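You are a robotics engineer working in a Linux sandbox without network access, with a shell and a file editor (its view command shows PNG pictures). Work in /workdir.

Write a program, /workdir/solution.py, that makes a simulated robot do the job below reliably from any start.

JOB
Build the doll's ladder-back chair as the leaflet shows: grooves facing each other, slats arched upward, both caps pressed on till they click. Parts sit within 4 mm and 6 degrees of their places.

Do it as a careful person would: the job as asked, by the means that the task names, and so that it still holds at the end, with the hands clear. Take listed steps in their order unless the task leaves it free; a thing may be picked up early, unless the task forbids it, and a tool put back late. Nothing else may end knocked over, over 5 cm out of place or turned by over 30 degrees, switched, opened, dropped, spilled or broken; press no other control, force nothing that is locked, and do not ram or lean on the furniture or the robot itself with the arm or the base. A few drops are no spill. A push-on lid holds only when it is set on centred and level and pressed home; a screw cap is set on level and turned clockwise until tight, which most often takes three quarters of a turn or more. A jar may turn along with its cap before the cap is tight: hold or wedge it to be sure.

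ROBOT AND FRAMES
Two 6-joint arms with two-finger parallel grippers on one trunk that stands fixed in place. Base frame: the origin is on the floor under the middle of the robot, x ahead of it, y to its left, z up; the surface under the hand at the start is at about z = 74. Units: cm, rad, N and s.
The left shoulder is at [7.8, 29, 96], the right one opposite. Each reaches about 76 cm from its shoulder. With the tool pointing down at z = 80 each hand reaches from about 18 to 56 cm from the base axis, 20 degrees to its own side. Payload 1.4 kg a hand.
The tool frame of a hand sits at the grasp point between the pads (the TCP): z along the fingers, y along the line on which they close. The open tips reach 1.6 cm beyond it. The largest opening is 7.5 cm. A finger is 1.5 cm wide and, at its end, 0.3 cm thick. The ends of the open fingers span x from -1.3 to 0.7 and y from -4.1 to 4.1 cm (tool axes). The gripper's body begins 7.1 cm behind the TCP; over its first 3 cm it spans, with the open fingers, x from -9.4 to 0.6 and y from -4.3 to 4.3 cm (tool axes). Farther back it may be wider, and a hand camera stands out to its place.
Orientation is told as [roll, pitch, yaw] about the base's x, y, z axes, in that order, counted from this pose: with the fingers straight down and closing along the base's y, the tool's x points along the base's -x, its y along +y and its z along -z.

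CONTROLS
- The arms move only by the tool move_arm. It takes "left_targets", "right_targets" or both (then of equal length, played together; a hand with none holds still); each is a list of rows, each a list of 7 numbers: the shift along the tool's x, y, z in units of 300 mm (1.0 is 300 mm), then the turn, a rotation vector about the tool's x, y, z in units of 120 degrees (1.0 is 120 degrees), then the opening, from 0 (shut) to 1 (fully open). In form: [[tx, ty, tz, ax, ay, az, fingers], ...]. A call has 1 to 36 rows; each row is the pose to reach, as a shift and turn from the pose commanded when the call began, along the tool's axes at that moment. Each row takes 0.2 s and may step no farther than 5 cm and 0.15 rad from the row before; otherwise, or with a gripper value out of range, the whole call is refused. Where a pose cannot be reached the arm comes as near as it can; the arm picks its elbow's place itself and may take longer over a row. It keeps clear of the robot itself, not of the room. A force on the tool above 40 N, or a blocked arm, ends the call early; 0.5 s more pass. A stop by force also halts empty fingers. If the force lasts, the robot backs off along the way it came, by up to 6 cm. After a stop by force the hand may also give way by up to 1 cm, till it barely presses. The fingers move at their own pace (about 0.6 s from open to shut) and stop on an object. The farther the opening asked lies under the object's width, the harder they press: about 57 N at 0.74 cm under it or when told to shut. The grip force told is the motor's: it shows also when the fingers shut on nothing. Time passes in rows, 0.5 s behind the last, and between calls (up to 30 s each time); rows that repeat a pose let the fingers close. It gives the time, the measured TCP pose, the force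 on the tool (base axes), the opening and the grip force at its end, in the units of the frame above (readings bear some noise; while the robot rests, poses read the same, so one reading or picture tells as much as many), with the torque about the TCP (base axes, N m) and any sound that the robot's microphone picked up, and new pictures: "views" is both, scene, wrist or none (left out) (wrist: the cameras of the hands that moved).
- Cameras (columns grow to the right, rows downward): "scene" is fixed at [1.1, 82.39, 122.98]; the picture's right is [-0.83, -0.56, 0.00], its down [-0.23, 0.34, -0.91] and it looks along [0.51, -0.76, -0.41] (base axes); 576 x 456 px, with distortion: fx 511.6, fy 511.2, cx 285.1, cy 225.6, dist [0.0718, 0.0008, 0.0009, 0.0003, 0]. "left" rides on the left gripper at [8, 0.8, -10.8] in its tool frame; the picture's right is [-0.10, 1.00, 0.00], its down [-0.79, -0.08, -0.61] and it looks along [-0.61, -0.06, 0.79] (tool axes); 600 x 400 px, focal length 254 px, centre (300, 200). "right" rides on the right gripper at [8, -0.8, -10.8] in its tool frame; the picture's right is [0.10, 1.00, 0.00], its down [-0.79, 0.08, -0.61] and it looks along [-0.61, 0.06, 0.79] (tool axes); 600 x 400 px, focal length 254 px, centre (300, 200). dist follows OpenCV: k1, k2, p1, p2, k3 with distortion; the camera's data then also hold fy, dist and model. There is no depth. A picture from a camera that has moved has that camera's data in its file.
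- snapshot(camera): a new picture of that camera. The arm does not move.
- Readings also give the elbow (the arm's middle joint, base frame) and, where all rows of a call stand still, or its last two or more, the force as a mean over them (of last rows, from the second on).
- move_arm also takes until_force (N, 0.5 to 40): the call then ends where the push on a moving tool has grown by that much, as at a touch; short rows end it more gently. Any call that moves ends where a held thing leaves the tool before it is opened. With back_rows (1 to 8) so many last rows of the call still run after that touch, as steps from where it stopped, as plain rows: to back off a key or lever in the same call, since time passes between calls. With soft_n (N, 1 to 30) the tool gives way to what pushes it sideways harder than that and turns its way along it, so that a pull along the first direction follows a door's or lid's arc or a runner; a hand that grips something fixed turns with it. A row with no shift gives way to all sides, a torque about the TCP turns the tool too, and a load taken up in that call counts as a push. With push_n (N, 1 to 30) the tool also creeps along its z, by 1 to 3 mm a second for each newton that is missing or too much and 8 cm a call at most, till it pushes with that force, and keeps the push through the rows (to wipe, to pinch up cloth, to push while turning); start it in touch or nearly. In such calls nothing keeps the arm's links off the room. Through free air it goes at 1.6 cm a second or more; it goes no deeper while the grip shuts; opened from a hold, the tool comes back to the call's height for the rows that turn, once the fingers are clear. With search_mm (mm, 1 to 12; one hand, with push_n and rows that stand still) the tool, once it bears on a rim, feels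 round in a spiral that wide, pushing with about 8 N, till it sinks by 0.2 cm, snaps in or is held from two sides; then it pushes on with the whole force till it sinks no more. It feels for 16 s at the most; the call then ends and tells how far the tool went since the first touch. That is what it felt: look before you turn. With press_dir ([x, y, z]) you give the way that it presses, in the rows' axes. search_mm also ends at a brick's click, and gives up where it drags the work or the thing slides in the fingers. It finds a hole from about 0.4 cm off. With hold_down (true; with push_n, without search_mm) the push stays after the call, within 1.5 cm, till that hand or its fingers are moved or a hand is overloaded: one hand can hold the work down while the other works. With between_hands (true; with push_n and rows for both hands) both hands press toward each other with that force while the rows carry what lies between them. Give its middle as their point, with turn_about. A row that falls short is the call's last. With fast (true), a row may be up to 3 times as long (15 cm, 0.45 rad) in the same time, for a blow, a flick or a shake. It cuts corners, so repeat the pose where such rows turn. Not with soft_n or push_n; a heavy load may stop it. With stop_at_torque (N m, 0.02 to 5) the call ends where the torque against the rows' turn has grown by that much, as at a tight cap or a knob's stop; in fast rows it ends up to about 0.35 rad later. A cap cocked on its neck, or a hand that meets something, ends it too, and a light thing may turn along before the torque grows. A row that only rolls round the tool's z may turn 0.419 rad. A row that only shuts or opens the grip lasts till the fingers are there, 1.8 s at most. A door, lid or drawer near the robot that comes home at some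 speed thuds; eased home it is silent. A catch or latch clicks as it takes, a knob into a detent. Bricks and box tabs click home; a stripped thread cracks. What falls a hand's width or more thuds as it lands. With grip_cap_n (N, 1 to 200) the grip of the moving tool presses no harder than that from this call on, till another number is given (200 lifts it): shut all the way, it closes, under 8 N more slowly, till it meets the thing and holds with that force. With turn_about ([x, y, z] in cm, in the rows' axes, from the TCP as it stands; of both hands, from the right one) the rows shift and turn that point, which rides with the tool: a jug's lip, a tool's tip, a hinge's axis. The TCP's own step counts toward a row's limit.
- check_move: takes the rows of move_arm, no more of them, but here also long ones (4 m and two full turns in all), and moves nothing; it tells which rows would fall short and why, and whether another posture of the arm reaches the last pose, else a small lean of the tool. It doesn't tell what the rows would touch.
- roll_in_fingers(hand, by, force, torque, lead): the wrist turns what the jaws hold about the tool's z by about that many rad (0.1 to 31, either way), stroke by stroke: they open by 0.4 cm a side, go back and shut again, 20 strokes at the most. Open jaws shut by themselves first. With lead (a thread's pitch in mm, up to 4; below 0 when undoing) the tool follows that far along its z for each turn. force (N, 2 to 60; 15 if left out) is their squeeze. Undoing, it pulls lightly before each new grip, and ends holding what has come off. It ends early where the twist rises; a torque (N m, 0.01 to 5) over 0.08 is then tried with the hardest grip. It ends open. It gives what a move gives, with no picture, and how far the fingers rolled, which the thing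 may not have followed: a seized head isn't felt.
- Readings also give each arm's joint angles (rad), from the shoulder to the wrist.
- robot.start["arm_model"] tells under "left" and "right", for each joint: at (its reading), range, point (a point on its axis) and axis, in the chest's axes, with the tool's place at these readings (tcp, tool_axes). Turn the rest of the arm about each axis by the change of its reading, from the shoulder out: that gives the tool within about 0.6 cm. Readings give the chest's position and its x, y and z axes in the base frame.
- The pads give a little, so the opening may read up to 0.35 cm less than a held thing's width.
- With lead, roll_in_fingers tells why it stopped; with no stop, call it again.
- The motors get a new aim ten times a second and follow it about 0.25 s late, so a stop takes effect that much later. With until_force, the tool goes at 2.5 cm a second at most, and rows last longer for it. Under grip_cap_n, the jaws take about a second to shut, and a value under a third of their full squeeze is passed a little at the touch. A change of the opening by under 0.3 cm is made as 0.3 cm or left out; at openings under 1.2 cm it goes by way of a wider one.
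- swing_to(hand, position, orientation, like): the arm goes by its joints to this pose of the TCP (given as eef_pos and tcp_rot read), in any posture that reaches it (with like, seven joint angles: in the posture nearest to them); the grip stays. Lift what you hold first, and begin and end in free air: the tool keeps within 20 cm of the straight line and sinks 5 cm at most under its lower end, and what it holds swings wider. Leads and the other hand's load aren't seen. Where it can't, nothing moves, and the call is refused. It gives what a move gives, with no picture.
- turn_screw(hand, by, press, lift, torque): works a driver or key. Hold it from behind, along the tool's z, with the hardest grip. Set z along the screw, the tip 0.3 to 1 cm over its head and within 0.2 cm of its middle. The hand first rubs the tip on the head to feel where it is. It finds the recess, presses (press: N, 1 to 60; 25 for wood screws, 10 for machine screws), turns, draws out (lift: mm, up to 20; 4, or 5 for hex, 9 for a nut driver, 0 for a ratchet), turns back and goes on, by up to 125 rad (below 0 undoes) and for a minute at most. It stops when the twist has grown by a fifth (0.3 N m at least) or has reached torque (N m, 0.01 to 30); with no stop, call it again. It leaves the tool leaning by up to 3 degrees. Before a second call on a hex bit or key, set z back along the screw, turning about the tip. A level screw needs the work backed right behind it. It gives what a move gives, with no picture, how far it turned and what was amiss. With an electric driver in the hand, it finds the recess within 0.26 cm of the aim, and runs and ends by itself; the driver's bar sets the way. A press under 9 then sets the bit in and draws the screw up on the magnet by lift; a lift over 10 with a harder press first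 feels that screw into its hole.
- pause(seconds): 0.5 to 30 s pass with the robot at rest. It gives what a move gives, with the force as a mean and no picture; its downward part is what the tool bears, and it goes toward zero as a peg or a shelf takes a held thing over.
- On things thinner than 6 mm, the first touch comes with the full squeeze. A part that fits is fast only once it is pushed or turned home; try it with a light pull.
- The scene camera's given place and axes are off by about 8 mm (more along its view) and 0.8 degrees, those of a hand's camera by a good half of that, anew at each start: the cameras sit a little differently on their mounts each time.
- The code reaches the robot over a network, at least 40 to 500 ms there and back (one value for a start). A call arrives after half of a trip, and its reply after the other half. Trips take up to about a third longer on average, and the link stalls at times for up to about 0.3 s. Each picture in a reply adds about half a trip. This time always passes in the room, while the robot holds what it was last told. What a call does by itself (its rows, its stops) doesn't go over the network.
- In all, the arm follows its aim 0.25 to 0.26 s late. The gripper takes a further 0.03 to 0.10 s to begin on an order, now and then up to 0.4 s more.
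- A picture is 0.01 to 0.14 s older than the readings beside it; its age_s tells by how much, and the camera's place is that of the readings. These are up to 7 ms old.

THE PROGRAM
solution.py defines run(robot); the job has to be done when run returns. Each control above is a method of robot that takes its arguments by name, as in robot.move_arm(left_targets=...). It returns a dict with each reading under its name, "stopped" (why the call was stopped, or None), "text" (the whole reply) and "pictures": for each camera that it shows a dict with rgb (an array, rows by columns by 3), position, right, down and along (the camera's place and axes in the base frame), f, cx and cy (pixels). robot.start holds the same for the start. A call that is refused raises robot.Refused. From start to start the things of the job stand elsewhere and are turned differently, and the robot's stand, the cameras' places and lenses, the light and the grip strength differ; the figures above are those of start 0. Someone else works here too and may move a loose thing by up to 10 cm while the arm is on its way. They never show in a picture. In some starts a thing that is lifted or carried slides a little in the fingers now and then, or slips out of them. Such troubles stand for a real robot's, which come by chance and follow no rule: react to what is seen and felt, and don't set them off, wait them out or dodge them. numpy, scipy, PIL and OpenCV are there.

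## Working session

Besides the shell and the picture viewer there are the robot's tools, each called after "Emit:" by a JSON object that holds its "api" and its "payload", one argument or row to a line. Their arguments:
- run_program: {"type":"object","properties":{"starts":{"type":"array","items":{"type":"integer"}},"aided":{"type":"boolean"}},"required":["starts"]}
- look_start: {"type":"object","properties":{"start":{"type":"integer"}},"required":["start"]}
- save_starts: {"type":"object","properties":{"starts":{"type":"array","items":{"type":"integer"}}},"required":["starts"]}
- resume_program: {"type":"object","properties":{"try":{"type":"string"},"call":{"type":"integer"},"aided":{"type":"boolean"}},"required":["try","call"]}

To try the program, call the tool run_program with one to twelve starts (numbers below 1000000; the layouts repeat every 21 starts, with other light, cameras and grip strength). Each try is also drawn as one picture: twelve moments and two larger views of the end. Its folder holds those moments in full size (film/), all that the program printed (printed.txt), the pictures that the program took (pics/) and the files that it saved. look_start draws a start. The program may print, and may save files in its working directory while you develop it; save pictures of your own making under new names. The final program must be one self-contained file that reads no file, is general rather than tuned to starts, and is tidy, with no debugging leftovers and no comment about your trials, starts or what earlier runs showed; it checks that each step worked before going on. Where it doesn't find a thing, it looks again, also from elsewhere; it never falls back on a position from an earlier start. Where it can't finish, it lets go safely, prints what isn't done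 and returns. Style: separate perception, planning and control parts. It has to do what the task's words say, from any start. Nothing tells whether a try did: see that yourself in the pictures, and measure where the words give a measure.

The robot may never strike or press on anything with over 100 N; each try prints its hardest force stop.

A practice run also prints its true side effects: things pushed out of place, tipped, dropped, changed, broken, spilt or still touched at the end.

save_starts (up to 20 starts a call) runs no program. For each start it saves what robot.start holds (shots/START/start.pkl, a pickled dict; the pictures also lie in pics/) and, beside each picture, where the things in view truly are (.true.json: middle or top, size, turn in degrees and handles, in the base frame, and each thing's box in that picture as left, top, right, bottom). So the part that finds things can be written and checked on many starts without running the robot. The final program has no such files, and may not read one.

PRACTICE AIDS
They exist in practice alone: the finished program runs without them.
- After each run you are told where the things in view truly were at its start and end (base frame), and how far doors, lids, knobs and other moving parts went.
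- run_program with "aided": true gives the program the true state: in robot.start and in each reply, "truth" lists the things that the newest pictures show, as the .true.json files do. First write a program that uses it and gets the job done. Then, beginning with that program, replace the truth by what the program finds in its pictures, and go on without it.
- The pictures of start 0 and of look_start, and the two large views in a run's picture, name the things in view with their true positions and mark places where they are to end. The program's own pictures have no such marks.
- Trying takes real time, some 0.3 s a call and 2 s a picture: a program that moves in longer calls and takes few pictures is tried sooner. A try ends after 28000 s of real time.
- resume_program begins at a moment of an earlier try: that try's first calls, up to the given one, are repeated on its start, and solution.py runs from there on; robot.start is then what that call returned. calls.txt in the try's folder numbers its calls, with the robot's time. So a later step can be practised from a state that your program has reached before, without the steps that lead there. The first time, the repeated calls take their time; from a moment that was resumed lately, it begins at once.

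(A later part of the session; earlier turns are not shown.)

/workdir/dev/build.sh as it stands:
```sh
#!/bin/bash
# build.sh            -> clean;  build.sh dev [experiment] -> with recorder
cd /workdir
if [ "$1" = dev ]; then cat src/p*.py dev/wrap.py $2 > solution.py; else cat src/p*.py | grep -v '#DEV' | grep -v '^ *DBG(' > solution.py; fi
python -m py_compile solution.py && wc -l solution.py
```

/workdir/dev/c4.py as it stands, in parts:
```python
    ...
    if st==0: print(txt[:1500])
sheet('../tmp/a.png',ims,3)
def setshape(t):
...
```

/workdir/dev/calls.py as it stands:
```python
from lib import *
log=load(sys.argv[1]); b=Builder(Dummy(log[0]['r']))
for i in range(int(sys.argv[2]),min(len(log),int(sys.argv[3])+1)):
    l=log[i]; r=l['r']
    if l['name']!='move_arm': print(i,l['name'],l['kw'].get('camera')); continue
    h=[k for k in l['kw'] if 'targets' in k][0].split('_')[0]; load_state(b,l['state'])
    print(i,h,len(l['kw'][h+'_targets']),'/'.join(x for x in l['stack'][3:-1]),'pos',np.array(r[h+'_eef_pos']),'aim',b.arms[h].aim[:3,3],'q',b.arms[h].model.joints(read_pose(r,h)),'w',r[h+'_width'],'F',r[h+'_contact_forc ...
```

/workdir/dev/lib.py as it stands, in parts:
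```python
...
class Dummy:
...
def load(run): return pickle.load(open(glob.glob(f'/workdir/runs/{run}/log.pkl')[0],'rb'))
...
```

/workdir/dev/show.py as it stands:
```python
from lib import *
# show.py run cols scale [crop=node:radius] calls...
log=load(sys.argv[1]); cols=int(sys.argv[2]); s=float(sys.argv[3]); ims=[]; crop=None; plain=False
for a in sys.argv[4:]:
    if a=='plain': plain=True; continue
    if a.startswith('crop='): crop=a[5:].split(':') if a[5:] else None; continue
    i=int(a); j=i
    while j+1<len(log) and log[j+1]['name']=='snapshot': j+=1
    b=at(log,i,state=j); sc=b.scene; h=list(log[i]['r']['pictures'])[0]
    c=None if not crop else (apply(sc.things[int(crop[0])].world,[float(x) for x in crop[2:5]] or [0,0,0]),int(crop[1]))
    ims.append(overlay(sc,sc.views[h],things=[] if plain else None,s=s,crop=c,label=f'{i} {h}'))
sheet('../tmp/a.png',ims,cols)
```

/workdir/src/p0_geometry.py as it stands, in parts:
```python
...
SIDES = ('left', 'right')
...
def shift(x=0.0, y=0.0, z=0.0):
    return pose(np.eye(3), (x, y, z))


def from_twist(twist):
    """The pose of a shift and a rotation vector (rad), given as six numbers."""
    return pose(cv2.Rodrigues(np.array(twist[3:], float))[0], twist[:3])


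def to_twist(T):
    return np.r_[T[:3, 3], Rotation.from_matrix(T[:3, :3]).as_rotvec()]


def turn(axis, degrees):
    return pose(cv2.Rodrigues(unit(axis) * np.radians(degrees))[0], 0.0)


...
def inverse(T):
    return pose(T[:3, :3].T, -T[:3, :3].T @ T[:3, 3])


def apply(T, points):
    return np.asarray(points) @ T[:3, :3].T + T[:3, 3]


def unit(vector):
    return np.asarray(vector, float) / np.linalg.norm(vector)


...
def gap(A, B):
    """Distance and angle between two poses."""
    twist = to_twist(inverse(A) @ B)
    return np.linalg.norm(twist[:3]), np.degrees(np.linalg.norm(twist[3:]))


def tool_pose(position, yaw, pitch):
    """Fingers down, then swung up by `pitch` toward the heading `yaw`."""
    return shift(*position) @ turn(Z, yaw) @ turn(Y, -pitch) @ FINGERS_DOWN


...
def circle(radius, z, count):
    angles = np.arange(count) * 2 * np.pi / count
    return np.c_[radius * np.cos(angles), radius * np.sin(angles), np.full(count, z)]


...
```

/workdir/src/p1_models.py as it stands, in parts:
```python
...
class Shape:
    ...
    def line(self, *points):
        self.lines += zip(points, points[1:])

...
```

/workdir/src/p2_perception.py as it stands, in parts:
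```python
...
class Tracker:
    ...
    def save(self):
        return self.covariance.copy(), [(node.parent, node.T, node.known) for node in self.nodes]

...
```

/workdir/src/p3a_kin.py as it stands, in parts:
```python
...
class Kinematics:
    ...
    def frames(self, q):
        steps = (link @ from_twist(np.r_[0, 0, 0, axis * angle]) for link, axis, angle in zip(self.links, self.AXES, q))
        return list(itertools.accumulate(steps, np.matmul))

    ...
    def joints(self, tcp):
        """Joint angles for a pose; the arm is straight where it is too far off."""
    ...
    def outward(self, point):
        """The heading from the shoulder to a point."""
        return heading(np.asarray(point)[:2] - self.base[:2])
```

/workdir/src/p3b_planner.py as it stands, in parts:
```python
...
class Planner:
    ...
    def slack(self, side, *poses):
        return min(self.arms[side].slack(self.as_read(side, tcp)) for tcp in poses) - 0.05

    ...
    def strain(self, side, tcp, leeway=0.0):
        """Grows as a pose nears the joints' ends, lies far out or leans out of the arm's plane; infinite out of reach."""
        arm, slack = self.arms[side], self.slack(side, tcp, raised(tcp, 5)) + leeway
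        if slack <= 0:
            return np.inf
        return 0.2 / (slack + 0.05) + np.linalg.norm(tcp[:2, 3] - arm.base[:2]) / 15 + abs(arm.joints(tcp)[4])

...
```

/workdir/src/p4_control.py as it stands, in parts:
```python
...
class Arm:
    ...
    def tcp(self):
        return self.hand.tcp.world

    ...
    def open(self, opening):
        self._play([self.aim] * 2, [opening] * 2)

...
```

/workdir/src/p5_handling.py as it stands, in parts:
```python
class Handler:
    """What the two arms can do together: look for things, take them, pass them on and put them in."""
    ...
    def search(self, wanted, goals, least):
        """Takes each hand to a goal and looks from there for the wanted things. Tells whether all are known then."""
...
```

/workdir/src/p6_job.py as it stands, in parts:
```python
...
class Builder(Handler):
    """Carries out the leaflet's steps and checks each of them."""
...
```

```bash
cd /workdir/dev; export OMP_NUM_THREADS=1 OPENBLAS_NUM_THREADS=1; cat > t.py <<'EOF'
from lib import *
for run in '011_start0 011_start10 011_start9 013_start13 013_start18 013_start4 013_start5 013_start6'.split():
    log=load(run); b=Builder(Dummy(log[0]['r'])); n=0
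    for i,l in enumerate(log):
        t=l['r'].get('text','')
        if l['name']=='move_arm' and ('out of reach' in t or "robot's body" in t):
            h=[k for k in l['kw'] if 'targets' in k][0].split('_')[0]
            aim=log[i-1]['state']['arms'][h][0]; row=int(re.search(r'row (\d+)',t).group(1)); rows=np.array(l['kw'][h+'_targets'])
            T=aim@from_twist(rows[row-1,:6]*np.repeat([30,np.radians(120)],3)); K=b.arms[h].model; q=K.joints(T)
            print(run,i,h,l['stack'][-6:-1],'row',row,'/',len(rows),'\n   tcp',T[:3,3],'q',q,'cam',(T@b.scene.hands[h].mount)[:3,3],'elbow',K.frames(q)[2][:3,3],'read',np.array(l['r'][h+'_eef_pos']),re.findall(r"short by [^)]*|\([^(]*robot's body\)",t)[:1])
            n+=1
            if n>=2: break
print(K.low,K.high,K.base)
EOF
python t.py | cut -c1-300
```

```text
011_start10 306 right ['fit_cap', 'pick', 'reach', 'travel', 'follow'] row 4 / 24 
   tcp [ 21.23 -16.26 104.09] q [ 0.89 -1.3   2.38 -2.36 -0.21 -0.08] cam [ 11.86 -24.58  99.25] elbow [ -8.79 -48.22 103.01] read [ 21.96 -15.6  104.7 ] ['short by 0.9 cm and 0.0 rad']
011_start9 215 left ['fit_cap', 'offer', 'watch', 'travel', 'follow'] row 16 / 22 
   tcp [ 22.6   21.22 103.88] q [ 0.16 -1.18  2.28 -2.13 -0.84 -0.41] cam [ 13.79  30.54 100.07] elbow [-16.09  26.53 106.18] read [ 22.49  21.71 103.75] ['short by 0.6 cm and 0.14 rad']
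013_start13 270 left ['fit_cap', 'offer', 'watch', 'travel', 'follow'] row 14 / 20 
   tcp [23.73 15.71 97.45] q [-0.66 -0.88  2.33 -2.35 -0.02  0.03] cam [13.64 24.52 97.83] elbow [ -8.48  41.22 112.9 ] read [23.71 16.78 97.95] ['short by 1.0 cm and 0.07 rad']
013_start13 301 left ['pick', 'approach', 'reach', 'travel', 'follow'] row 1 / 16 
   tcp [ 27.17  12.05 100.88] q [-0.69 -0.81  2.33 -2.64 -0.01  0.04] cam [17.42 20.89 98.36] elbow [ -7.14  40.93 114.27] read [23.73 16.74 97.88] ['short by 2.3 cm and 0.105 rad']
013_start18 66 left ['pick', 'approach', 'reach', 'travel', 'follow'] row 19 / 20 
   tcp [17.78 26.41 86.34] q [-0.24 -0.51  2.41 -1.82  0.2   1.86] cam [17.59 16.32 95.1 ] elbow [ -4.48  32.52 119.08] read [18.89 25.72 88.22] ["(arm near the robot's body)"]
013_start18 71 left ['pick', 'approach', 'reach', 'travel', 'follow'] row 9 / 11 
   tcp [23.33 33.31 88.13] q [ 0.15 -0.34  2.24 -2.11  0.01 -0.11] cam [13.42 33.41 97.1 ] elbow [ -0.6   29.   120.92] read [23.92 33.18 88.89] ['short by 0.8 cm and 0.0 rad']
013_start4 78 left ['pick', 'approach', 'reach', 'travel', 'follow'] row 5 / 29 
   tcp [18.96 12.34 91.98] q [-0.93 -0.74  2.41 -2.4  -0.03 -0.06] cam [12.45 23.67 94.76] elbow [ -3.51  42.64 115.48] read [19.61 11.51 92.48] ['short by 0.7 cm and 0.017 rad']
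013_start4 79 left ['fit_post', 'take', 'pick', 'approach', 'settle'] row 2 / 9 
   tcp [51.18 36.18 95.16] q [ 0.13  0.34  1.37 -2.3   0.05  0.12] cam [38.76 33.87 99.55] elbow [ 16.64  31.37 120.91] read [19.54 11.73 92.44] ['short by 0.7 cm and 0.035 rad']
013_start5 274 left ['pick', 'approach', 'reach', 'travel', 'follow'] row 5 / 27 
   tcp [20.43 14.98 97.61] q [-1.03 -0.93  2.32 -2.24  0.32  0.12] cam [10.76 24.25 98.27] elbow [ -3.8   46.45 111.79] read [21.81 13.67 98.31] ['short by 2.1 cm and 0.087 rad']
013_start5 277 left ['fit_cap', 'take', 'pick', 'approach', 'settle'] row 14 / 36 
   tcp [42.65 37.48 69.33] q [ 0.23  0.77  1.83 -2.94 -0.03  0.17] cam [31.86 34.59 76.75] elbow [ 25.8   34.7  114.98] read [25.59 17.37 86.19] ['short by 1.1 cm and 0.017 rad']
013_start6 327 left ['fit_cap', 'take', 'pick', 'approach', 'settle'] row 6 / 9 
   tcp [31.08 36.21 75.04] q [ 0.25  0.28  2.39 -3.05  0.04  0.15] cam [20.19 32.68 81.94] elbow [ 15.    32.26 121.37] read [28.11 37.05 77.21] ["(hand on the robot's body)"]
013_start6 338 left ['fit_cap', 'take', 'pick', 'approach', 'settle'] row 7 / 10 
   tcp [29.24 36.74 74.96] q [ 0.23  0.23  2.52 -3.2   0.11  0.1 ] cam [17.96 33.   81.07] elbow [ 13.73  31.77 121.72] read [30.94 36.8  75.66] ['short by 0.5 cm and 0.017 rad']
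[-3.02 -1.   -0.21 -4.44 -1.54 -2.06] [ 2.58  2.06  2.81 -1.37  1.54  2.06] [ 6.   30.   95.99]
```

View /workdir/start0/pics/000_scene.png

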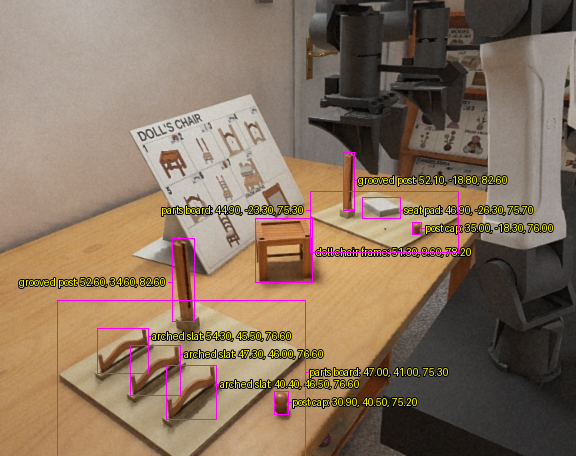

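```bash
cd /workdir/dev; cat > x_body.py <<'EOF'
def main(robot):
    robot=robot.robot; b=Handler(robot); rng=np.random.default_rng(int(abs(robot.start['left_eef_pos'][1])*1000)); out=[]
    t0=time.time()
    while time.time()-t0<420 and len(out)<900:
        h=SIDES[len(out)%2]; m=1 if h=='left' else -1; K=b.arms[h].model; hand=b.scene.hands[h]; S=hand.read.T
        cam=rng.uniform((2,-12,76),(20,50,112))*(1,m,1); yaw=rng.uniform(-80,80); pitch=rng.uniform(-15,75)
        T=tool_pose(cam,yaw,pitch)@shift(*-hand.mount[:3,3])
        d=rng.uniform(14,20)*(turn(Z,K.outward(T[:3,3])*0.7)@turn(Y,-rng.uniform(0,30)))[:3,0]
        A=shift(*d)@T
        if K.slack(A)<0.1 or A[2,3]<75 or (A@hand.mount)[0,3]<21: continue
        q0,q1=K.joints(S),K.joints(A)
        poses=[K.tcp(q) for q in np.linspace(q0,q1,5)[1:]]+[shift(*d*s)@T for s in np.linspace(1,0,33)[1:]]
        if max(gap(S,P)[1] for P in poses)>170: continue
        rows=[np.r_[to_twist(inverse(S)@P)/np.repeat([30,np.radians(120)],3),0.5].tolist() for P in poses]
        try: r=robot.check_move(**{h+'_targets':rows}); txt=r['text']
        except robot.Refused as e: txt='REFUSED '+str(e)
        out.append((h,poses,txt))
    pickle.dump((robot.start,out),open('body.pkl','wb'))
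    print(len(out)); print(out[0][2][:400]); print(out[1][2][:400])
EOF
./build.sh dev dev/x_body.py
```

```text
2056 solution.py
```

Emit:
{"api": "run_program", "payload": {
  "starts": [0,5],
  "aided": true
}}

```text
start 0: the program ran to its end; ended at 129 s after 623 calls; force stops 0; side effects: none; picture: runs/014_start0/film.png
truly, at the start (base frame, cm): doll chair frame middle [51.3, 9.6, 78.2], turned 40.0 degrees; grooved post middle [52.6, 34.6, 82.6], turned 176.0 degrees; grooved post middle [52.1, -18.8, 82.6], turned 167.0 degrees; arched slat middle [40.4, 46.5, 76.6], turned -94.0 degrees; arched slat middle [47.3, 46.0, 76.6], turned -94.0 degrees; arched slat middle [54.3, 45.5, 76.6], turned -94.0 degrees; seat pad middle [46.9, -26.3, 75.7], turned 148.0 degrees; post cap middle [30.9, 40.5, 75.2], turned 72.0 degrees; post cap middle [35.0, -18.3, 76.0], turned -107.0 degrees; parts board middle [44.9, -23.3, 75.3], turned -103.0 degrees; parts board middle [47.0, 41.0, 75.3], turned -94.0 degrees
truly, at the end (base frame, cm): doll chair frame middle [51.3, 9.6, 78.2], turned 40.0 degrees; grooved post middle [52.6, 34.6, 82.6], turned 176.0 degrees; grooved post middle [52.1, -18.8, 82.6], turned 167.0 degrees; arched slat middle [40.4, 46.5, 76.6], turned -94.0 degrees; arched slat middle [47.3, 46.0, 76.6], turned -94.0 degrees; arched slat middle [54.3, 45.5, 76.6], turned -94.0 degrees; seat pad middle [46.9, -26.3, 75.7], turned 148.0 degrees; post cap middle [30.9, 40.5, 75.2], turned 72.0 degrees; post cap middle [35.0, -18.3, 76.0], turned -107.0 degrees; parts board middle [44.9, -23.3, 75.3], turned -103.0 degrees; parts board middle [47.0, 41.0, 75.3], turned -94.0 degrees
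623
every row is in reach
right hand would fall short: row 21, 22, 23, 24, 25, 26, 27, 28, 29, 30, 31, 32, 33, 34, 35, 36 (row 21: the arm would meet the robot's body; short by 0.7 cm and 0.0 rad; no clear posture reaches the last pose from here; it does with the tool turned by [0.087, 0.471, -0.192] rad about the base axes)
calls 1 pics 0 wall 421 cpu 8

start 5: the program ran to its end; ended at 71 s after 819 calls; force stops 0; side effects: none; picture: runs/014_start5/film.png
truly, at the start (base frame, cm): doll chair frame middle [52.9, -2.6, 78.2], turned 23.0 degrees; grooved post middle [53.2, 26.7, 82.6], turned -180.0 degrees; grooved post middle [53.3, -20.5, 82.6], turned -179.0 degrees; arched slat middle [40.1, 37.6, 76.6], turned -90.0 degrees; arched slat middle [47.1, 37.7, 76.6], turned -90.0 degrees; arched slat middle [54.1, 37.7, 76.6], turned -90.0 degrees; seat pad middle [47.5, -36.3, 75.7], turned 21.0 degrees; post cap middle [50.5, 33.7, 76.0], turned 51.0 degrees; post cap middle [57.9, -33.6, 76.0], turned -165.0 degrees; parts board middle [47.1, 32.7, 75.3], turned -90.0 degrees; parts board middle [47.4, -26.5, 75.3], turned -89.0 degrees
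truly, at the end (base frame, cm): doll chair frame middle [52.9, -2.6, 78.2], turned 23.0 degrees; grooved post middle [53.2, 26.7, 82.6], turned -180.0 degrees; grooved post middle [53.3, -20.5, 82.6], turned -179.0 degrees; arched slat middle [40.1, 37.6, 76.6], turned -90.0 degrees; arched slat middle [47.1, 37.7, 76.6], turned -90.0 degrees; arched slat middle [54.1, 37.7, 76.6], turned -90.0 degrees; seat pad middle [47.5, -36.3, 75.7], turned 21.0 degrees; post cap middle [50.5, 33.7, 76.0], turned 51.0 degrees; post cap middle [57.9, -33.6, 76.0], turned -165.0 degrees; parts board middle [47.1, 32.7, 75.3], turned -90.0 degrees; parts board middle [47.4, -26.5, 75.3], turned -89.0 degrees
819
every row is in reach
every row is in reach
calls 1 pics 0 wall 421 cpu 10
```

```bash
cd /workdir/dev; export OMP_NUM_THREADS=1 OPENBLAS_NUM_THREADS=1; cat > b1.py <<'EOF'
from lib import *
pts=[];free=[]
for run in ('014_start0','014_start5'):
    start,out=pickle.load(open(f'../runs/{run}/body.pkl','rb')); b=Handler(Dummy(start)); print(b.arms['left'].model.base,b.arms['right'].model.base)
    for h,poses,txt in out:
        m=1 if h=='left' else -1; mount=b.scene.hands[h].mount
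        g=re.search(r"\(row (\d+): ([^;]*); short by ([\d.]+)",txt)
        if g and 'body' in g.group(2):
            k=int(g.group(1))-1; T=poses[k]; d=unit(poses[k-1][:3,3]-T[:3,3]); T=shift(*d*float(g.group(3)))@T
            pts.append(np.r_[(T@mount)[:3,3]*(1,m,1),T[:3,3]*(1,m,1),k,m,b.arms[h].model.joints(T)])
            last=k-1
        elif g: last=int(g.group(1))-2
        elif 'every' in txt: last=35
        else: print(txt[:200]); continue
        free+=[(T@mount)[:3,3]*(1,m,1) for T in poses[4:last]]
pts=np.array(pts); free=np.array(free); print(len(pts))
im=np.full((700,1300,3),255,np.uint8)
col=lambda z:(int(np.clip((z-76)*7,0,255)),0,int(np.clip(255-(z-76)*7,0,255)))
for p in pts:
    cv2.circle(im,(int(600-p[1]*10),int(650-p[0]*20)),3,col(p[2]),-1)
    cv2.circle(im,(int(750+p[0]*20),int(680-(p[2]-74)*16)),3,(0,160,0) if abs(p[1]-30)<11 else (0,0,0) if p[1]>10 else (255,0,255),-1)
for x in range(0,30,5):
    cv2.line(im,(0,650-x*20),(720,650-x*20),(200,200,200)); cv2.putText(im,str(x),(2,650-x*20),0,.4,(0,0,0)); cv2.line(im,(750+x*20,0),(750+x*20,700),(200,200,200)); cv2.putText(im,str(x),(750+x*20,695),0,.4,(0,0,0))
for y in range(-10,60,10): cv2.putText(im,str(y),(600-y*10,695),0,.4,(0,0,0))
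for z in range(75,115,5): cv2.putText(im,str(z),(725,680-(z-74)*16),0,.4,(0,0,0))
cv2.imwrite('../tmp/a.png',im); np.save('../tmp/body.npy',pts)
EOF
python b1.py
```

```text
[ 6.   30.   95.98] [  6.   -30.    95.98]
[ 6.   29.99 96.01] [  6.   -30.01  96.01]
530
```

View /workdir/tmp/a.png

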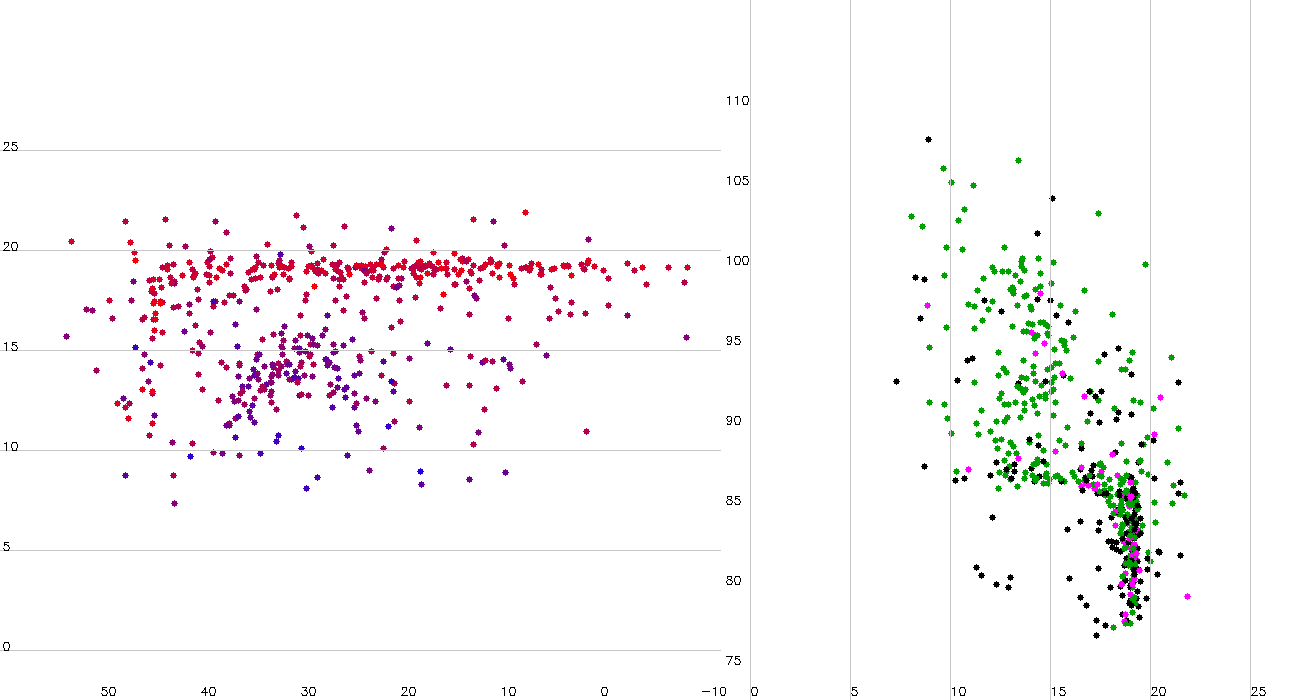

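```bash
cd /workdir/dev; export OMP_NUM_THREADS=1 OPENBLAS_NUM_THREADS=1; cat > b2.py <<'EOF'
from lib import *
pts=np.load('../tmp/body.npy')
start,out=pickle.load(open(f'../runs/014_start0/body.pkl','rb')); b=Handler(Dummy(start))
def seg(p,a,c):
    t=np.clip((p-a)@(c-a)/((c-a)@(c-a)),0,1); return np.linalg.norm(p-a-t*(c-a)),t
def box(p): return np.linalg.norm(np.maximum([p[0]-16,abs(p[1])-42.3,p[2]-83.3],0))
R=[]
for p in pts:
    h='left' if p[7]>0 else 'right'; K=b.arms[h].model; q=p[8:]; F=K.frames(q); T=K.tcp(q); cam=(T@b.scene.hands[h].mount)[:3,3]; tip=apply(T,1.6*Z)
    R.append([box(cam),box(tip),seg(cam,K.base-13*Z,K.base)[0],*seg(cam,F[1][:3,3],F[2][:3,3]),seg(tip,K.base-13*Z,K.base)[0],p[6],*cam,*q])
R=np.array(R)
a=R[:,0]<3.8; print('cam-box',a.sum(),np.percentile(R[a,0],[5,50,90,99,100]))
c=~a&(R[:,1]<3.8); print('tip-box',c.sum(),np.percentile(R[c,1],[5,50,90,99,100]))
d=~a&~c&(R[:,2]<10); print('cam-col',d.sum(),np.percentile(R[d,2],[5,50,90,99,100]),np.percentile(R[d,3],[5,50,90,99,100]))
print(R[~a&~c&~d][:40])
EOF
python b2.py
```

```text
cam-box 247 [2.42 3.15 3.56 3.76 3.79]
tip-box 25 [1.56 3.08 3.64 3.72 3.74]
cam-col 103 [7.32 8.74 9.64 9.89 9.94] [ 5.8   7.63  9.32 10.71 10.8 ]
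[[  8.73   6.55  14.19  13.58   0.    18.17  20.    20.15  29.    90.98   0.56   0.1    2.31  -2.37  -0.05   0.78]
 [  8.32   5.47  14.23  13.59   0.    16.14  18.    17.42  38.5   91.5   -0.1   -0.03   2.4   -2.34   0.02  -0.8 ]
 [  7.89   5.64  19.58  18.89   0.    19.97  26.    19.07  15.42  90.57  -0.14   0.17   2.41  -2.51  -0.24   1.28]
 [ 10.64   4.53  18.48  16.89   0.    16.73  35.    10.9   12.18  93.94  -0.79  -0.34   2.28  -1.93   0.41   1.61]
 [  5.94   9.62  19.53  23.56   0.    23.36  24.    12.3   48.24  80.     1.29   0.15   2.41  -2.41  -1.19  -1.74]
 [ 18.77   9.21  18.13  16.65   0.    12.    24.    14.37 -44.96 101.88  -0.43  -0.6    2.14  -1.51   0.29   1.68]
 [  9.1    5.39  13.9   13.01   0.    15.8   29.    14.57 -19.06  92.4    0.16  -0.3    2.43  -2.22  -0.16  -1.07]
 [ 11.67   6.24  24.01  22.91   0.    21.04  28.    17.04  51.33  90.63   0.6   -0.01   2.3   -2.29  -0.16  -1.54]
 [ 14.59   3.94  15.69  14.28   0.    16.07  28.    11.71 -44.51  97.72  -0.46  -0.31   2.26  -1.99   0.05   0.98]
 [  6.55   6.39  14.34  14.59   0.    18.47  28.    19.67  34.32  88.72  -0.22  -0.39   2.51  -2.39  -0.45  -1.02]
 [  7.99   6.24  15.78  14.71   0.    25.1   34.    18.24  20.04  90.97  -0.87   0.15   2.12  -2.41  -0.03  -0.19]
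 [  9.42   4.2   13.47  12.41   0.    14.51  34.    10.35  42.75  92.71   0.58  -0.59   2.45  -2.02  -0.43  -1.2 ]
 [ 17.11   4.96  14.46  12.76   0.12  14.39  29.    19.76  31.92  99.99  -0.61  -0.11   2.19  -1.89   0.16  -0.7 ]
 [  4.27   6.48  15.75  16.89   0.    19.56  26.    10.75  45.02  86.6    0.75  -0.21   2.52  -2.54  -0.43  -1.06]
 [  3.92   6.06  17.86  18.64   0.    19.6   32.    17.06 -15.97  87.07   0.21   0.15   2.45  -2.61  -0.    -1.21]
 [  6.07  11.56  10.87  11.08   0.    20.69  32.    11.41  20.57  89.37  -0.94  -0.75   2.56  -2.31   0.92   0.96]
 [ 10.48   5.45  13.7   12.53   0.    15.86  23.    18.79  25.09  93.4    0.35   0.1    2.31  -2.24  -0.17   0.78]
 [  5.01   5.9   10.53  11.71   0.    16.98  28.    14.69  24.05  88.31  -0.09  -0.62   2.59  -2.27   0.62   1.08]
 [  8.43   6.82  17.63  17.24   0.    17.3   26.    21.45 -38.48  89.74   0.14  -0.18   2.46  -2.35   0.21   1.22]
 [  8.54   4.92  15.79  14.97   0.    16.68  28.    17.28  41.05  91.74   0.05   0.06   2.36  -2.34   0.1   -0.87]
 [  6.5    5.52  13.33  13.22   0.    15.84  35.    15.89  38.94  89.8    0.18  -0.56   2.52  -2.16  -0.54  -1.2 ]
 [  5.42   7.15  19.83  19.46   0.    31.01  18.    18.29  14.44  88.21  -0.98   0.28   2.03  -2.58  -0.02  -0.06]
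 [  7.38   5.54  17.56  16.82   0.    15.54  31.    18.32 -42.51  90.31  -0.29  -0.36   2.43  -2.08   0.47   1.54]
 [  5.4    7.6   19.27  19.9    0.    18.36  19.    20.21  43.01  86.6    0.23  -0.1    2.48  -2.43  -0.37  -1.44]
 [  3.94  14.91  17.57  18.32   0.    30.13  24.    15.59  44.73  86.4    0.83  -0.15   2.48  -3.04  -0.31  -0.34]
 [  6.51   6.88  16.6   17.28   0.    18.32  24.    20.9   37.32  87.59  -0.23   0.03   2.48  -2.56  -0.08  -1.04]
 [ 13.06   4.92  15.28  13.9    0.    14.35  18.    15.94 -41.59  96.36  -0.1   -0.47   2.35  -1.95   0.18   1.17]
 [ 10.25   5.14  17.17  15.52   0.    26.54  24.    19.07  18.86  93.08  -0.96   0.03   2.09  -2.37  -0.09  -0.34]
 [  5.19   7.46  15.27  16.25   0.    18.51  12.    19.6   36.96  87.04  -0.04  -0.3    2.54  -2.46  -0.47  -1.12]
 [  5.4    7.12  15.11  17.33   0.    21.79  10.    21.11  29.69  85.04  -0.56   0.12   2.45  -2.75  -0.16  -0.73]
 [  5.2   19.    18.93  19.09   0.    33.34  23.    16.5  -45.75  87.16  -0.93  -0.36   2.67  -3.5   -0.16  -0.06]
 [  4.52  13.69  13.5   14.76   0.    23.62  24.    18.93  26.14  86.74  -0.32  -0.59   2.63  -2.68   1.03   0.86]
 [ 11.1    4.2   22.54  20.96   0.    21.68  27.    14.25  -9.02  94.4    0.62  -0.     2.22  -2.21   0.04  -1.38]
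 [  4.3    7.64  14.63  17.78   0.    20.94  13.    20.27 -33.22  83.81   0.33  -0.     2.57  -2.82   0.31   0.86]
 [ 12.45   4.79  20.79  19.31   0.    18.71  18.    18.41 -46.68  94.71  -0.26  -0.05   2.34  -2.24  -0.17   1.28]
 [ 14.73   6.73  18.84  17.02   0.    12.51  29.    12.56 -47.63  97.04  -0.81  -0.47   2.21  -1.54   0.45   2.  ]
 [  6.36   5.66  22.33  25.63   0.    21.58  26.    20.36  46.94  80.58   0.36   0.37   2.55  -2.89  -0.18  -1.72]
 [  6.14   6.51  15.72  17.59   0.    20.55  30.    21.72  30.39  85.54  -0.6    0.4    2.32  -2.63   0.08  -0.72]
 [  8.82   4.81  11.83  10.76   0.    20.03  29.    17.    34.34  92.06   0.78  -0.08   2.29  -2.36   0.08   0.49]
 [ 11.37  16.57  10.18   8.29   0.    24.8   32.    15.22  25.69  94.67  -0.52  -1.     2.5   -2.54  -0.02  -0.01]]
```

```bash
cd /workdir; sed -n '/^\[50\]/,/^\[113\]/p' runs/013_start8/dbg.txt | cut -c1-170; echo; sed -n '/^\[70\]/,/^\[175\]/p' runs/013_start12/dbg.txt | cut -c1-150
```

```text
[50] sits post 0.06 0.36 frL82 poL83 poR76 slR65 slR74 slR61 boR71 frR82 poR84 boL81 paL70 caL84 caR76
[50] post left [   0.      0.     10.2  -172.13    0.     52.63] 0.0
[54] approach post [-4.39  2.05 -8.34  0.21 -1.89 -0.32] poL85 boL79
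[56] approach post [-0.11  0.05 -0.02  0.38  0.26 -0.26] poL81 slL81 boL76
[58] grip 1.4 [-0.01  0.09  0.24] [-0.07  0.   -0.03  0.    0.01  0.  ]
[65] surprise 3 [('board', np.float64(0.08), np.float64(0.55))]
[65] offer [0.53 0.31 1.71] [   4.83   -0.12    9.72 -175.29    0.69   38.84] frR72 poR72 slR64 slR51 boR73 frL37 poL38 boR76 poL85 boL55 paR67 paL68 poR62 caR76 caL23
[68] offer [ 0.27 -0.1   1.2 ] frR71 poR65 poL67 frL57 poL52 poR59
[71] hover [ 0.15 -0.02  0.27] [0.13 0.03 0.06] frL27
[74] DOWN [0.24 0.13 0.1 ] [-0.2 -0.4  1.4] frL29
[77] hover [ 0.13 -0.25  0.22] [ 0.22 -0.27 -0.53] poL47
[80] surprise 6 [('post', np.float64(0.46), np.float64(0.57))]
[80] surprise 3 [('post', np.float64(0.44), np.float64(0.61))]
[80] hover [ 0.61 -0.16  0.25] [ 3.02 -4.54 -0.74] poL48
[83] hover [-1.59  0.87 -0.23] [-4.11  6.13 -0.26] poL33
[86] hover [0.25 0.07 0.32] [-0.88 -0.69 -0.39] poL25
[89] hover [-0.11 -0.05  0.58] [0.07 0.82 0.12] poL40
[92] DOWN [-0.06 -0.05 -0.31] [ 0.8 -0.3 -0.7] poL26
[95] seat [ 0.06  0.04 -0.76] [-0.1  0.8  3.2]
[98] seat [ 0.06  0.04 -0.71] [-1.2  0.8  6.1]
[101] seat [ 0.1   0.03 -0.67] [-0.4  0.9 10.2]
[104] surprise 3 [('frame', np.float64(0.59), np.float64(0.59)), ('post', np.float64(0.41), np.float64(0.54))]
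[104] seat [ 0.12  0.13 -0.68] [-1.4 -0.6 12.1]
[109] astray ['post', 'frame'] frR29 poR40 poR03 poR71 poL07 slR66 slR59 boR70 boR70 boL81 paR64 paL72 caL79 caR76 caR76
[109] TROUBLE the post is not home in its socket
[113] astray ['post', 'frame'] frR28 poR71 poR04 poR72 slL77 slL79 slL75 boL78 frL42 poL62 poL36 slR64 slR49 boR72 boR75 paR66 boL73 paL71 caR77 caL71 caL61 caR78

[70] sits post 0.04 0.68 poL79 slL74 slL77 slL74 boL74 frL72 poL77 poR75 slR58 slR55 slR45 boR69 frR84 poR82 boL81 paL67 caR72 caL74 caL79
[70] post left [   0.      0.     10.2  -172.13    0.     52.63] 0.0
[73] approach post [-4.95  0.28 -7.7   0.74 -0.12 -0.93] poL83 boL79
[75] approach post [-0.21 -0.04 -0.17  0.12 -0.58 -0.04] poL83 slL79 boL76
[77] grip 1.41 [-0.37  0.25  0.18] [ 0.11 -0.    0.11 -0.    0.    0.  ]
[85] offer [-0.82 -0.87  1.14] [   5.54   -0.02    8.27 -171.89   -0.07   52.28] frR67 poR62 slR69 slR48 boR70 frL82 poL82 boR76 boL80 paR65 poL78 paL
[88] offer [-0.03 -0.14  0.98] frR66 poR68 frL80 poL77 poR67 poL78
[91] hover [ 0.09 -0.01  0.52] [ 0.05 -0.11  0.17] frR65
[94] DOWN [ 0.27 -0.06  0.22] [ 0.3  0.1 -0.3] frR65
[97] hover [0.01 0.19 0.87] [-0.34  0.05  0.34] frR66
[100] DOWN [0.29 0.14 0.21] [ 0.3 -1.1  1.8] frR66
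[103] hover [0.03 0.04 0.42] [0.02 0.03 0.56] frR66
[106] DOWN [0.29 0.13 0.16] [0.1 0.1 0.8] frR65
[109] hover [-0.1  -0.07  0.15] [ 0.3  -0.19 -0.11] frR66
[112] DOWN [ 0.22 -0.07  0.24] [-0.4  0.3 -0.4] frR66
[115] hover [-0.28  0.02  0.24] [ 0.27  0.47 -0.11] frR66
[118] hover [ 0.01 -0.07  0.51] [0.26 0.06 0.08] frR66
[121] DOWN [ 0.2  -0.13  0.06] [-0.1  0.3 -0.1] frR66
[124] hover [0.08 0.11 1.09] [-0.17 -0.25  0.24] frR66
[127] DOWN [0.27 0.04 0.12] [-1.3  0.3 -0.5] frR67
[130] hover [-0.13 -0.01  0.23] [ 0.02  0.26 -0.01] frR67
[133] DOWN [ 0.22 -0.11  0.08] [0.2 0.3 1. ] frR66
[136] hover [-0.17  0.06  0.26] [-0.14  0.19 -0.16] frR66
[139] DOWN [0.28 0.05 0.32] [ 0.  -0.3  0. ] frR66
[142] hover [-0.14 -0.1   0.25] [ 0.04  0.37 -0.4 ] frR67
[145] DOWN [0.09 0.07 0.02] [-0.3  0.   0.4] frR66
[148] hover [0.02 0.21 0.67] [-0.48 -0.21  0.09] frR67
[151] DOWN [0.28 0.06 0.31] [0.1 0.4 0. ] frR66
[154] hover [-0.1  -0.06  0.29] [ 0.03  0.06 -0.12] frR66
[157] DOWN [0.22 0.03 0.17] [ 0.5 -0.3 -0.2] frR66
[160] hover [0.05 0.13 0.63] [-0.15  0.02 -0.07] frR66
[163] DOWN [ 0.16 -0.14  0.01] [-0.1  1.2  0.4] frR66
[166] hover [-0.18  0.1   0.46] [-0.34  0.44 -0.1 ] frR66
[169] DOWN [ 0.2  -0.07 -0.01] [0.2 1.2 0.5] frR66
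[169] TROUBLE the post does not go in
[175]     heard: thud | stopped in row 18 (left hand): the held thing left the tool; the commanded pose is now the measured one
```

```bash
cd /workdir/dev; export OMP_NUM_THREADS=1 OPENBLAS_NUM_THREADS=1; python calls.py 013_start8 58 68; python show.py 013_start8 2 1 60 64 65 67
```

```text
58 left 7 fit_post/take/pick/grip pos [50.71 26.52 83.87] aim [50.66 26.56 83.54] q [-0.09  0.5   1.58 -2.6   0.05  0.12] w 1.4 F [0.2, -0.1, 0.9] 
59 left 10 fit_post/take/pick/glide pos [50.24 26.56 86.63] aim [50.57 26.52 87.59] q [-0.09  0.46  1.5  -2.45  0.05  0.11] w 1.4 F [-0.5, -0.1, -1.0] 
60 snapshot left
61 left 21 fit_post/offer/reach/travel/follow pos [38.04 -4.74 94.74] aim [38.02 -4.86 94.57] q [-0.78  0.6   0.94 -1.89 -0.3  -0.66] w 1.4 F [-1.5, 1.7, -0.9] 
62 right 2 fit_post/offer/watch/travel/follow pos [ 27.94 -26.31 103.63] aim [ 27.96 -26.24 103.89] q [ 0.14 -0.22  1.54 -1.57  0.02 -0.08] w 0.0 F [-0.8, -0.3, -1.1] 
63 left 9 fit_post/offer/settle pos [38.72 -4.59 93.48] aim [38.66 -4.7  93.83] q [-0.76  0.64  0.93 -1.9  -0.32 -0.67] w 1.4 F [1.0, 0.3, 0.1] 
64 snapshot left
65 snapshot right
66 left 8 fit_post/offer/settle pos [38.3  -4.82 92.99] aim [38.3  -4.88 93.1 ] q [-0.79  0.68  0.87 -1.84 -0.27 -0.68] w 1.4 F [-0.2, 0.2, 0.4] 
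67 snapshot left
68 snapshot right
```

View /workdir/tmp/a.png

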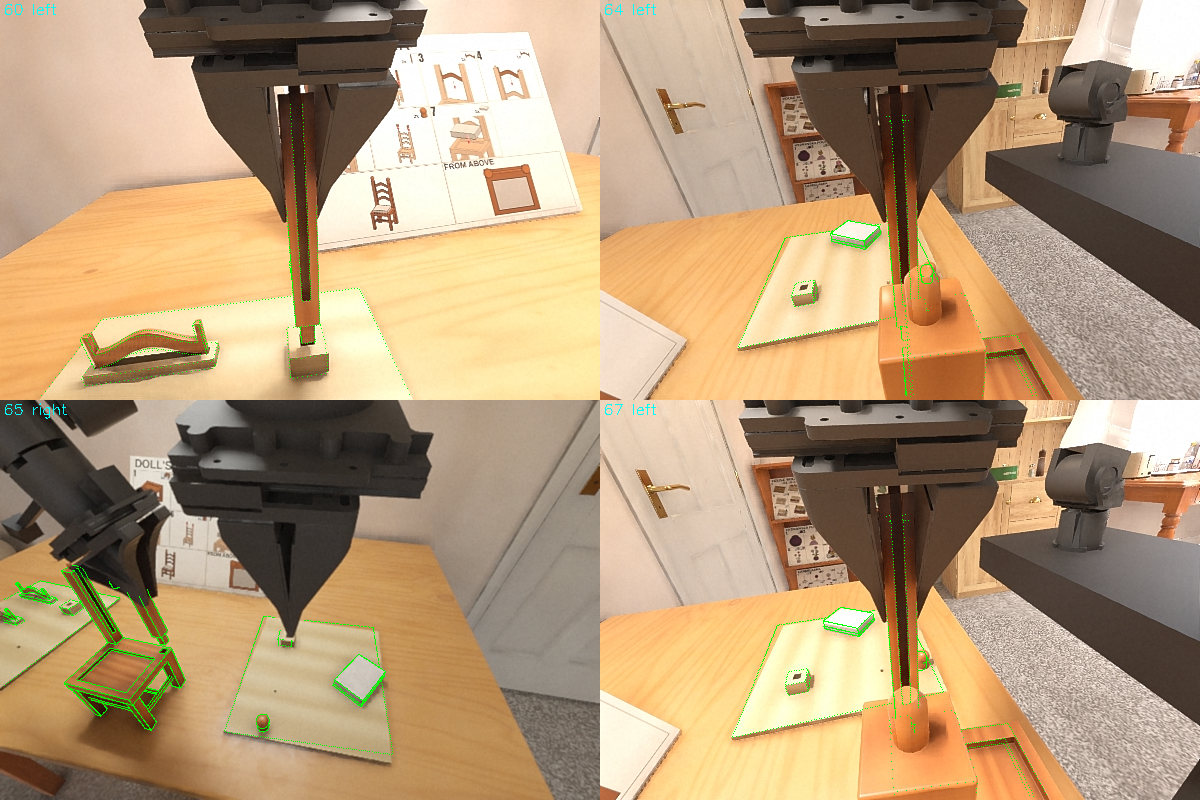

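```bash
cd /workdir; sed -n '/^\[414\]/,/^\[460\]/p' runs/013_start1/dbg.txt | cut -c1-170 | head -14; echo; sed -n '/^\[291\]/,$p' runs/013_start11/dbg.txt | cut -c1-170 | head -16;  sed -n '/^\[470\]/,/^\[514\]/p' runs/013_start11/dbg.txt | cut -c1-170 ; cd dev; python show.py 013_start1 4 2 crop=0:80:0:-1:9 434 435 437 438
```

```text
[414] pad right [   0.28   -0.      2.43 -179.32    0.     15.69] 0.0
[417] approach pad [-1.38  0.61 -2.85 -0.69 -1.8  -0.68] paR72 boR80 boR81
[419] approach pad [ 0.01  0.04  0.13 -0.26 -0.07  0.11] paR71 boR78
[421] grip 5.51 [-0.04  0.09  0.41] [-0.   -0.   -0.14 -0.    0.    0.  ]
[430] offer [ 0.44 -0.4   2.23] [   0.03    0.      2.26 -179.15    0.24   16.58] frR77 poR81 slR79 slR82 slR81 frL69 poL73 poL75 slL82 slL79 slL59 caL66 caL67 boL75 boR7
[433] offer [ 0.2  -0.02  0.9 ] frR77 poR82 slR80 slR78 slR79 frL69 poL75 poL76 slL81 slL81 slL64 caL67 caL66 paR65 paL56
[436] hover [0.2  0.05 0.47] [ 0.04 -0.04 -0.39] slL56
[439] DOWN [0.4 0.1 0.1] [-0.5  0.   3.5] paL58
[442] hover [0.14 0.02 0.4 ] [-0.07  0.27 -0.18] paL60
[445] DOWN [0.41 0.06 0.09] [-0.8 -0.8  5.1] slL52
[448] hover [0.23 0.05 0.43] [-0.17  0.13 -0.54] paL62
[451] hover [0.23 0.05 0.46] [0.03 0.22 0.02] slL54
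[454] hover [ 0.21 -0.11  0.32] [-0.27  0.08 -0.32] paL57
[457] DOWN [ 0.37 -0.06  0.09] [-0.4  0.1  4.7] paL57

[291]     heard: snap
[296] pad right [ -0.28   0.     2.43   0.   170.     0.  ] 0.0
[299] approach pad [-1.01  0.23 -3.    0.39 -2.52  0.34] paR64 boR81 boR80 frR81
[301] approach pad [ 0.11  0.04  0.13 -0.19 -0.17  0.15] paR70 boR81 boR79
[303] grip 5.52 [-0.54  0.2   0.34] [ 0.05  0.   -0.04 -0.    0.    0.  ]
[311] offer [0.15 0.17 2.59] [  -0.14    0.01    2.24    0.65 -169.66    1.09] frR73 poR60 slR79 slR80 slR70 caR61 frL72 poL75 poL81 slL69 slL76 slL73 caL64 caL72 boL79 b
[314] offer [ 0.11 -0.25  0.88] frR76 poR73 poR61 slR82 slR78 slR70 caR72 frL72 poL74 poL81 slL69 slL77 slL72 caL65 caL70 paR65 paL64
[317] hover [ 0.07 -0.26  0.41] [-0.08 -0.19 -0.22] poR61
[320] hover [ 0.1  -0.27  0.43] [-0.32 -0.   -0.23] poR61
[323] hover [ 0.07 -0.26  0.46] [-0.36 -0.03  0.41] paL63
[326] hover [ 0.13 -0.27  0.41] [-0.24 -0.2   0.23] poR61
[329] hover [ 0.08 -0.29  0.28] [-0.27 -0.56  0.12] poR56
[332] hover [ 0.06 -0.25  0.33] [-0.06  0.07  0.07] paR65
[335] hover [ 0.06 -0.19  0.41] [-0.11 -0.13 -0.1 ] caL63
[338] DOWN [ 0.28 -0.21  0.14] [-1.1 -1.5  4.9] caL59
[341] hover [ 0.08 -0.17  0.5 ] [-0.08 -0.07 -0.15] poR63
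[470] hover [-0.07 -0.43  0.21] [-0.66 -0.07 -0.53] slL56
[470] TROUBLE the pad does not go in
[482] offer [ 0.14 -0.21  2.42] [  -0.15    0.01    2.27   -0.01 -169.5     1.81] frR76 poR77 slR83 slR82 slR83 caR63 frL72 poL82 poL85 slL77 slL79 slL81 caL72 paR69 boR8
[485] offer [0.03 0.02 0.93] frR74 poR79 slR84 slR83 slR82 caR71 frL73 poL82 poL86 slL77 slL78 slL82 caL74 paR70 paL58
[488] hover [-0.    0.09  0.53] [ 0.26  0.08 -0.07] paL54
[491] DOWN [0.29 0.14 0.01] [-0.9  0.   4.1] paL53
[494] hover [-0.08  0.09  0.38] [ 0.22  0.51 -0.11] paL54
[497] DOWN [ 0.    0.01 -0.27] [1.  0.4 3. ] paL58
[501] surprise 3 [('frame', np.float64(0.7), np.float64(0.7)), ('pad', np.float64(0.65), np.float64(0.62)), ('post', np.float64(0.83), np.float64(0.83)), ('post', np.floa
[501] placed [-0.01  0.01  0.06  3.6  -0.81  1.78] frR72 paR49 poR77 poR70 slR76 slR50 slR36 frL70 paL61 poL82 poL74 slL76 slL70 slL62 caL72 boR80 boR82
[508] astray ['slat', 'slat'] frR75 paR63 poR40 poR76 slR79 slR08 slR09 caR50 frR75 paR64 poR76 poR75 slR80 caR58 frL77 paL72 poL82 poL86 slL80 slL23 slL24 caL70 frL77 pa
[508] sits pad 0.2 6.93 frR75 paR63 poR40 poR76 slR79 slR08 slR09 caR50 frR75 paR64 poR76 poR75 slR80 caR58 frL77 paL72 poL82 poL86 slL80 slL23 slL24 caL70 frL77 paL71 po
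[508] TROUBLE the pad does not lie flat in the seat
[514] astray ['slat', 'slat'] frR72 paR51 poR78 poR77 slR75 slR24 slR32 caR57 caR63 frR72 paR50 poR78 poR76 slR76 caR57 caR61 frL74 paL60 poL76 poL77 slL57 slL45 slL34 caTraceback (most recent call last):
  File "/workdir/dev/show.py", line 9, in <module>
    b=at(log,i,state=j); sc=b.scene; h=list(log[i]['r']['pictures'])[0]
                                       ~~~~~~~~~~~~~~~~~~~~~~~~~~~~~^^^
IndexError: list index out of range
```

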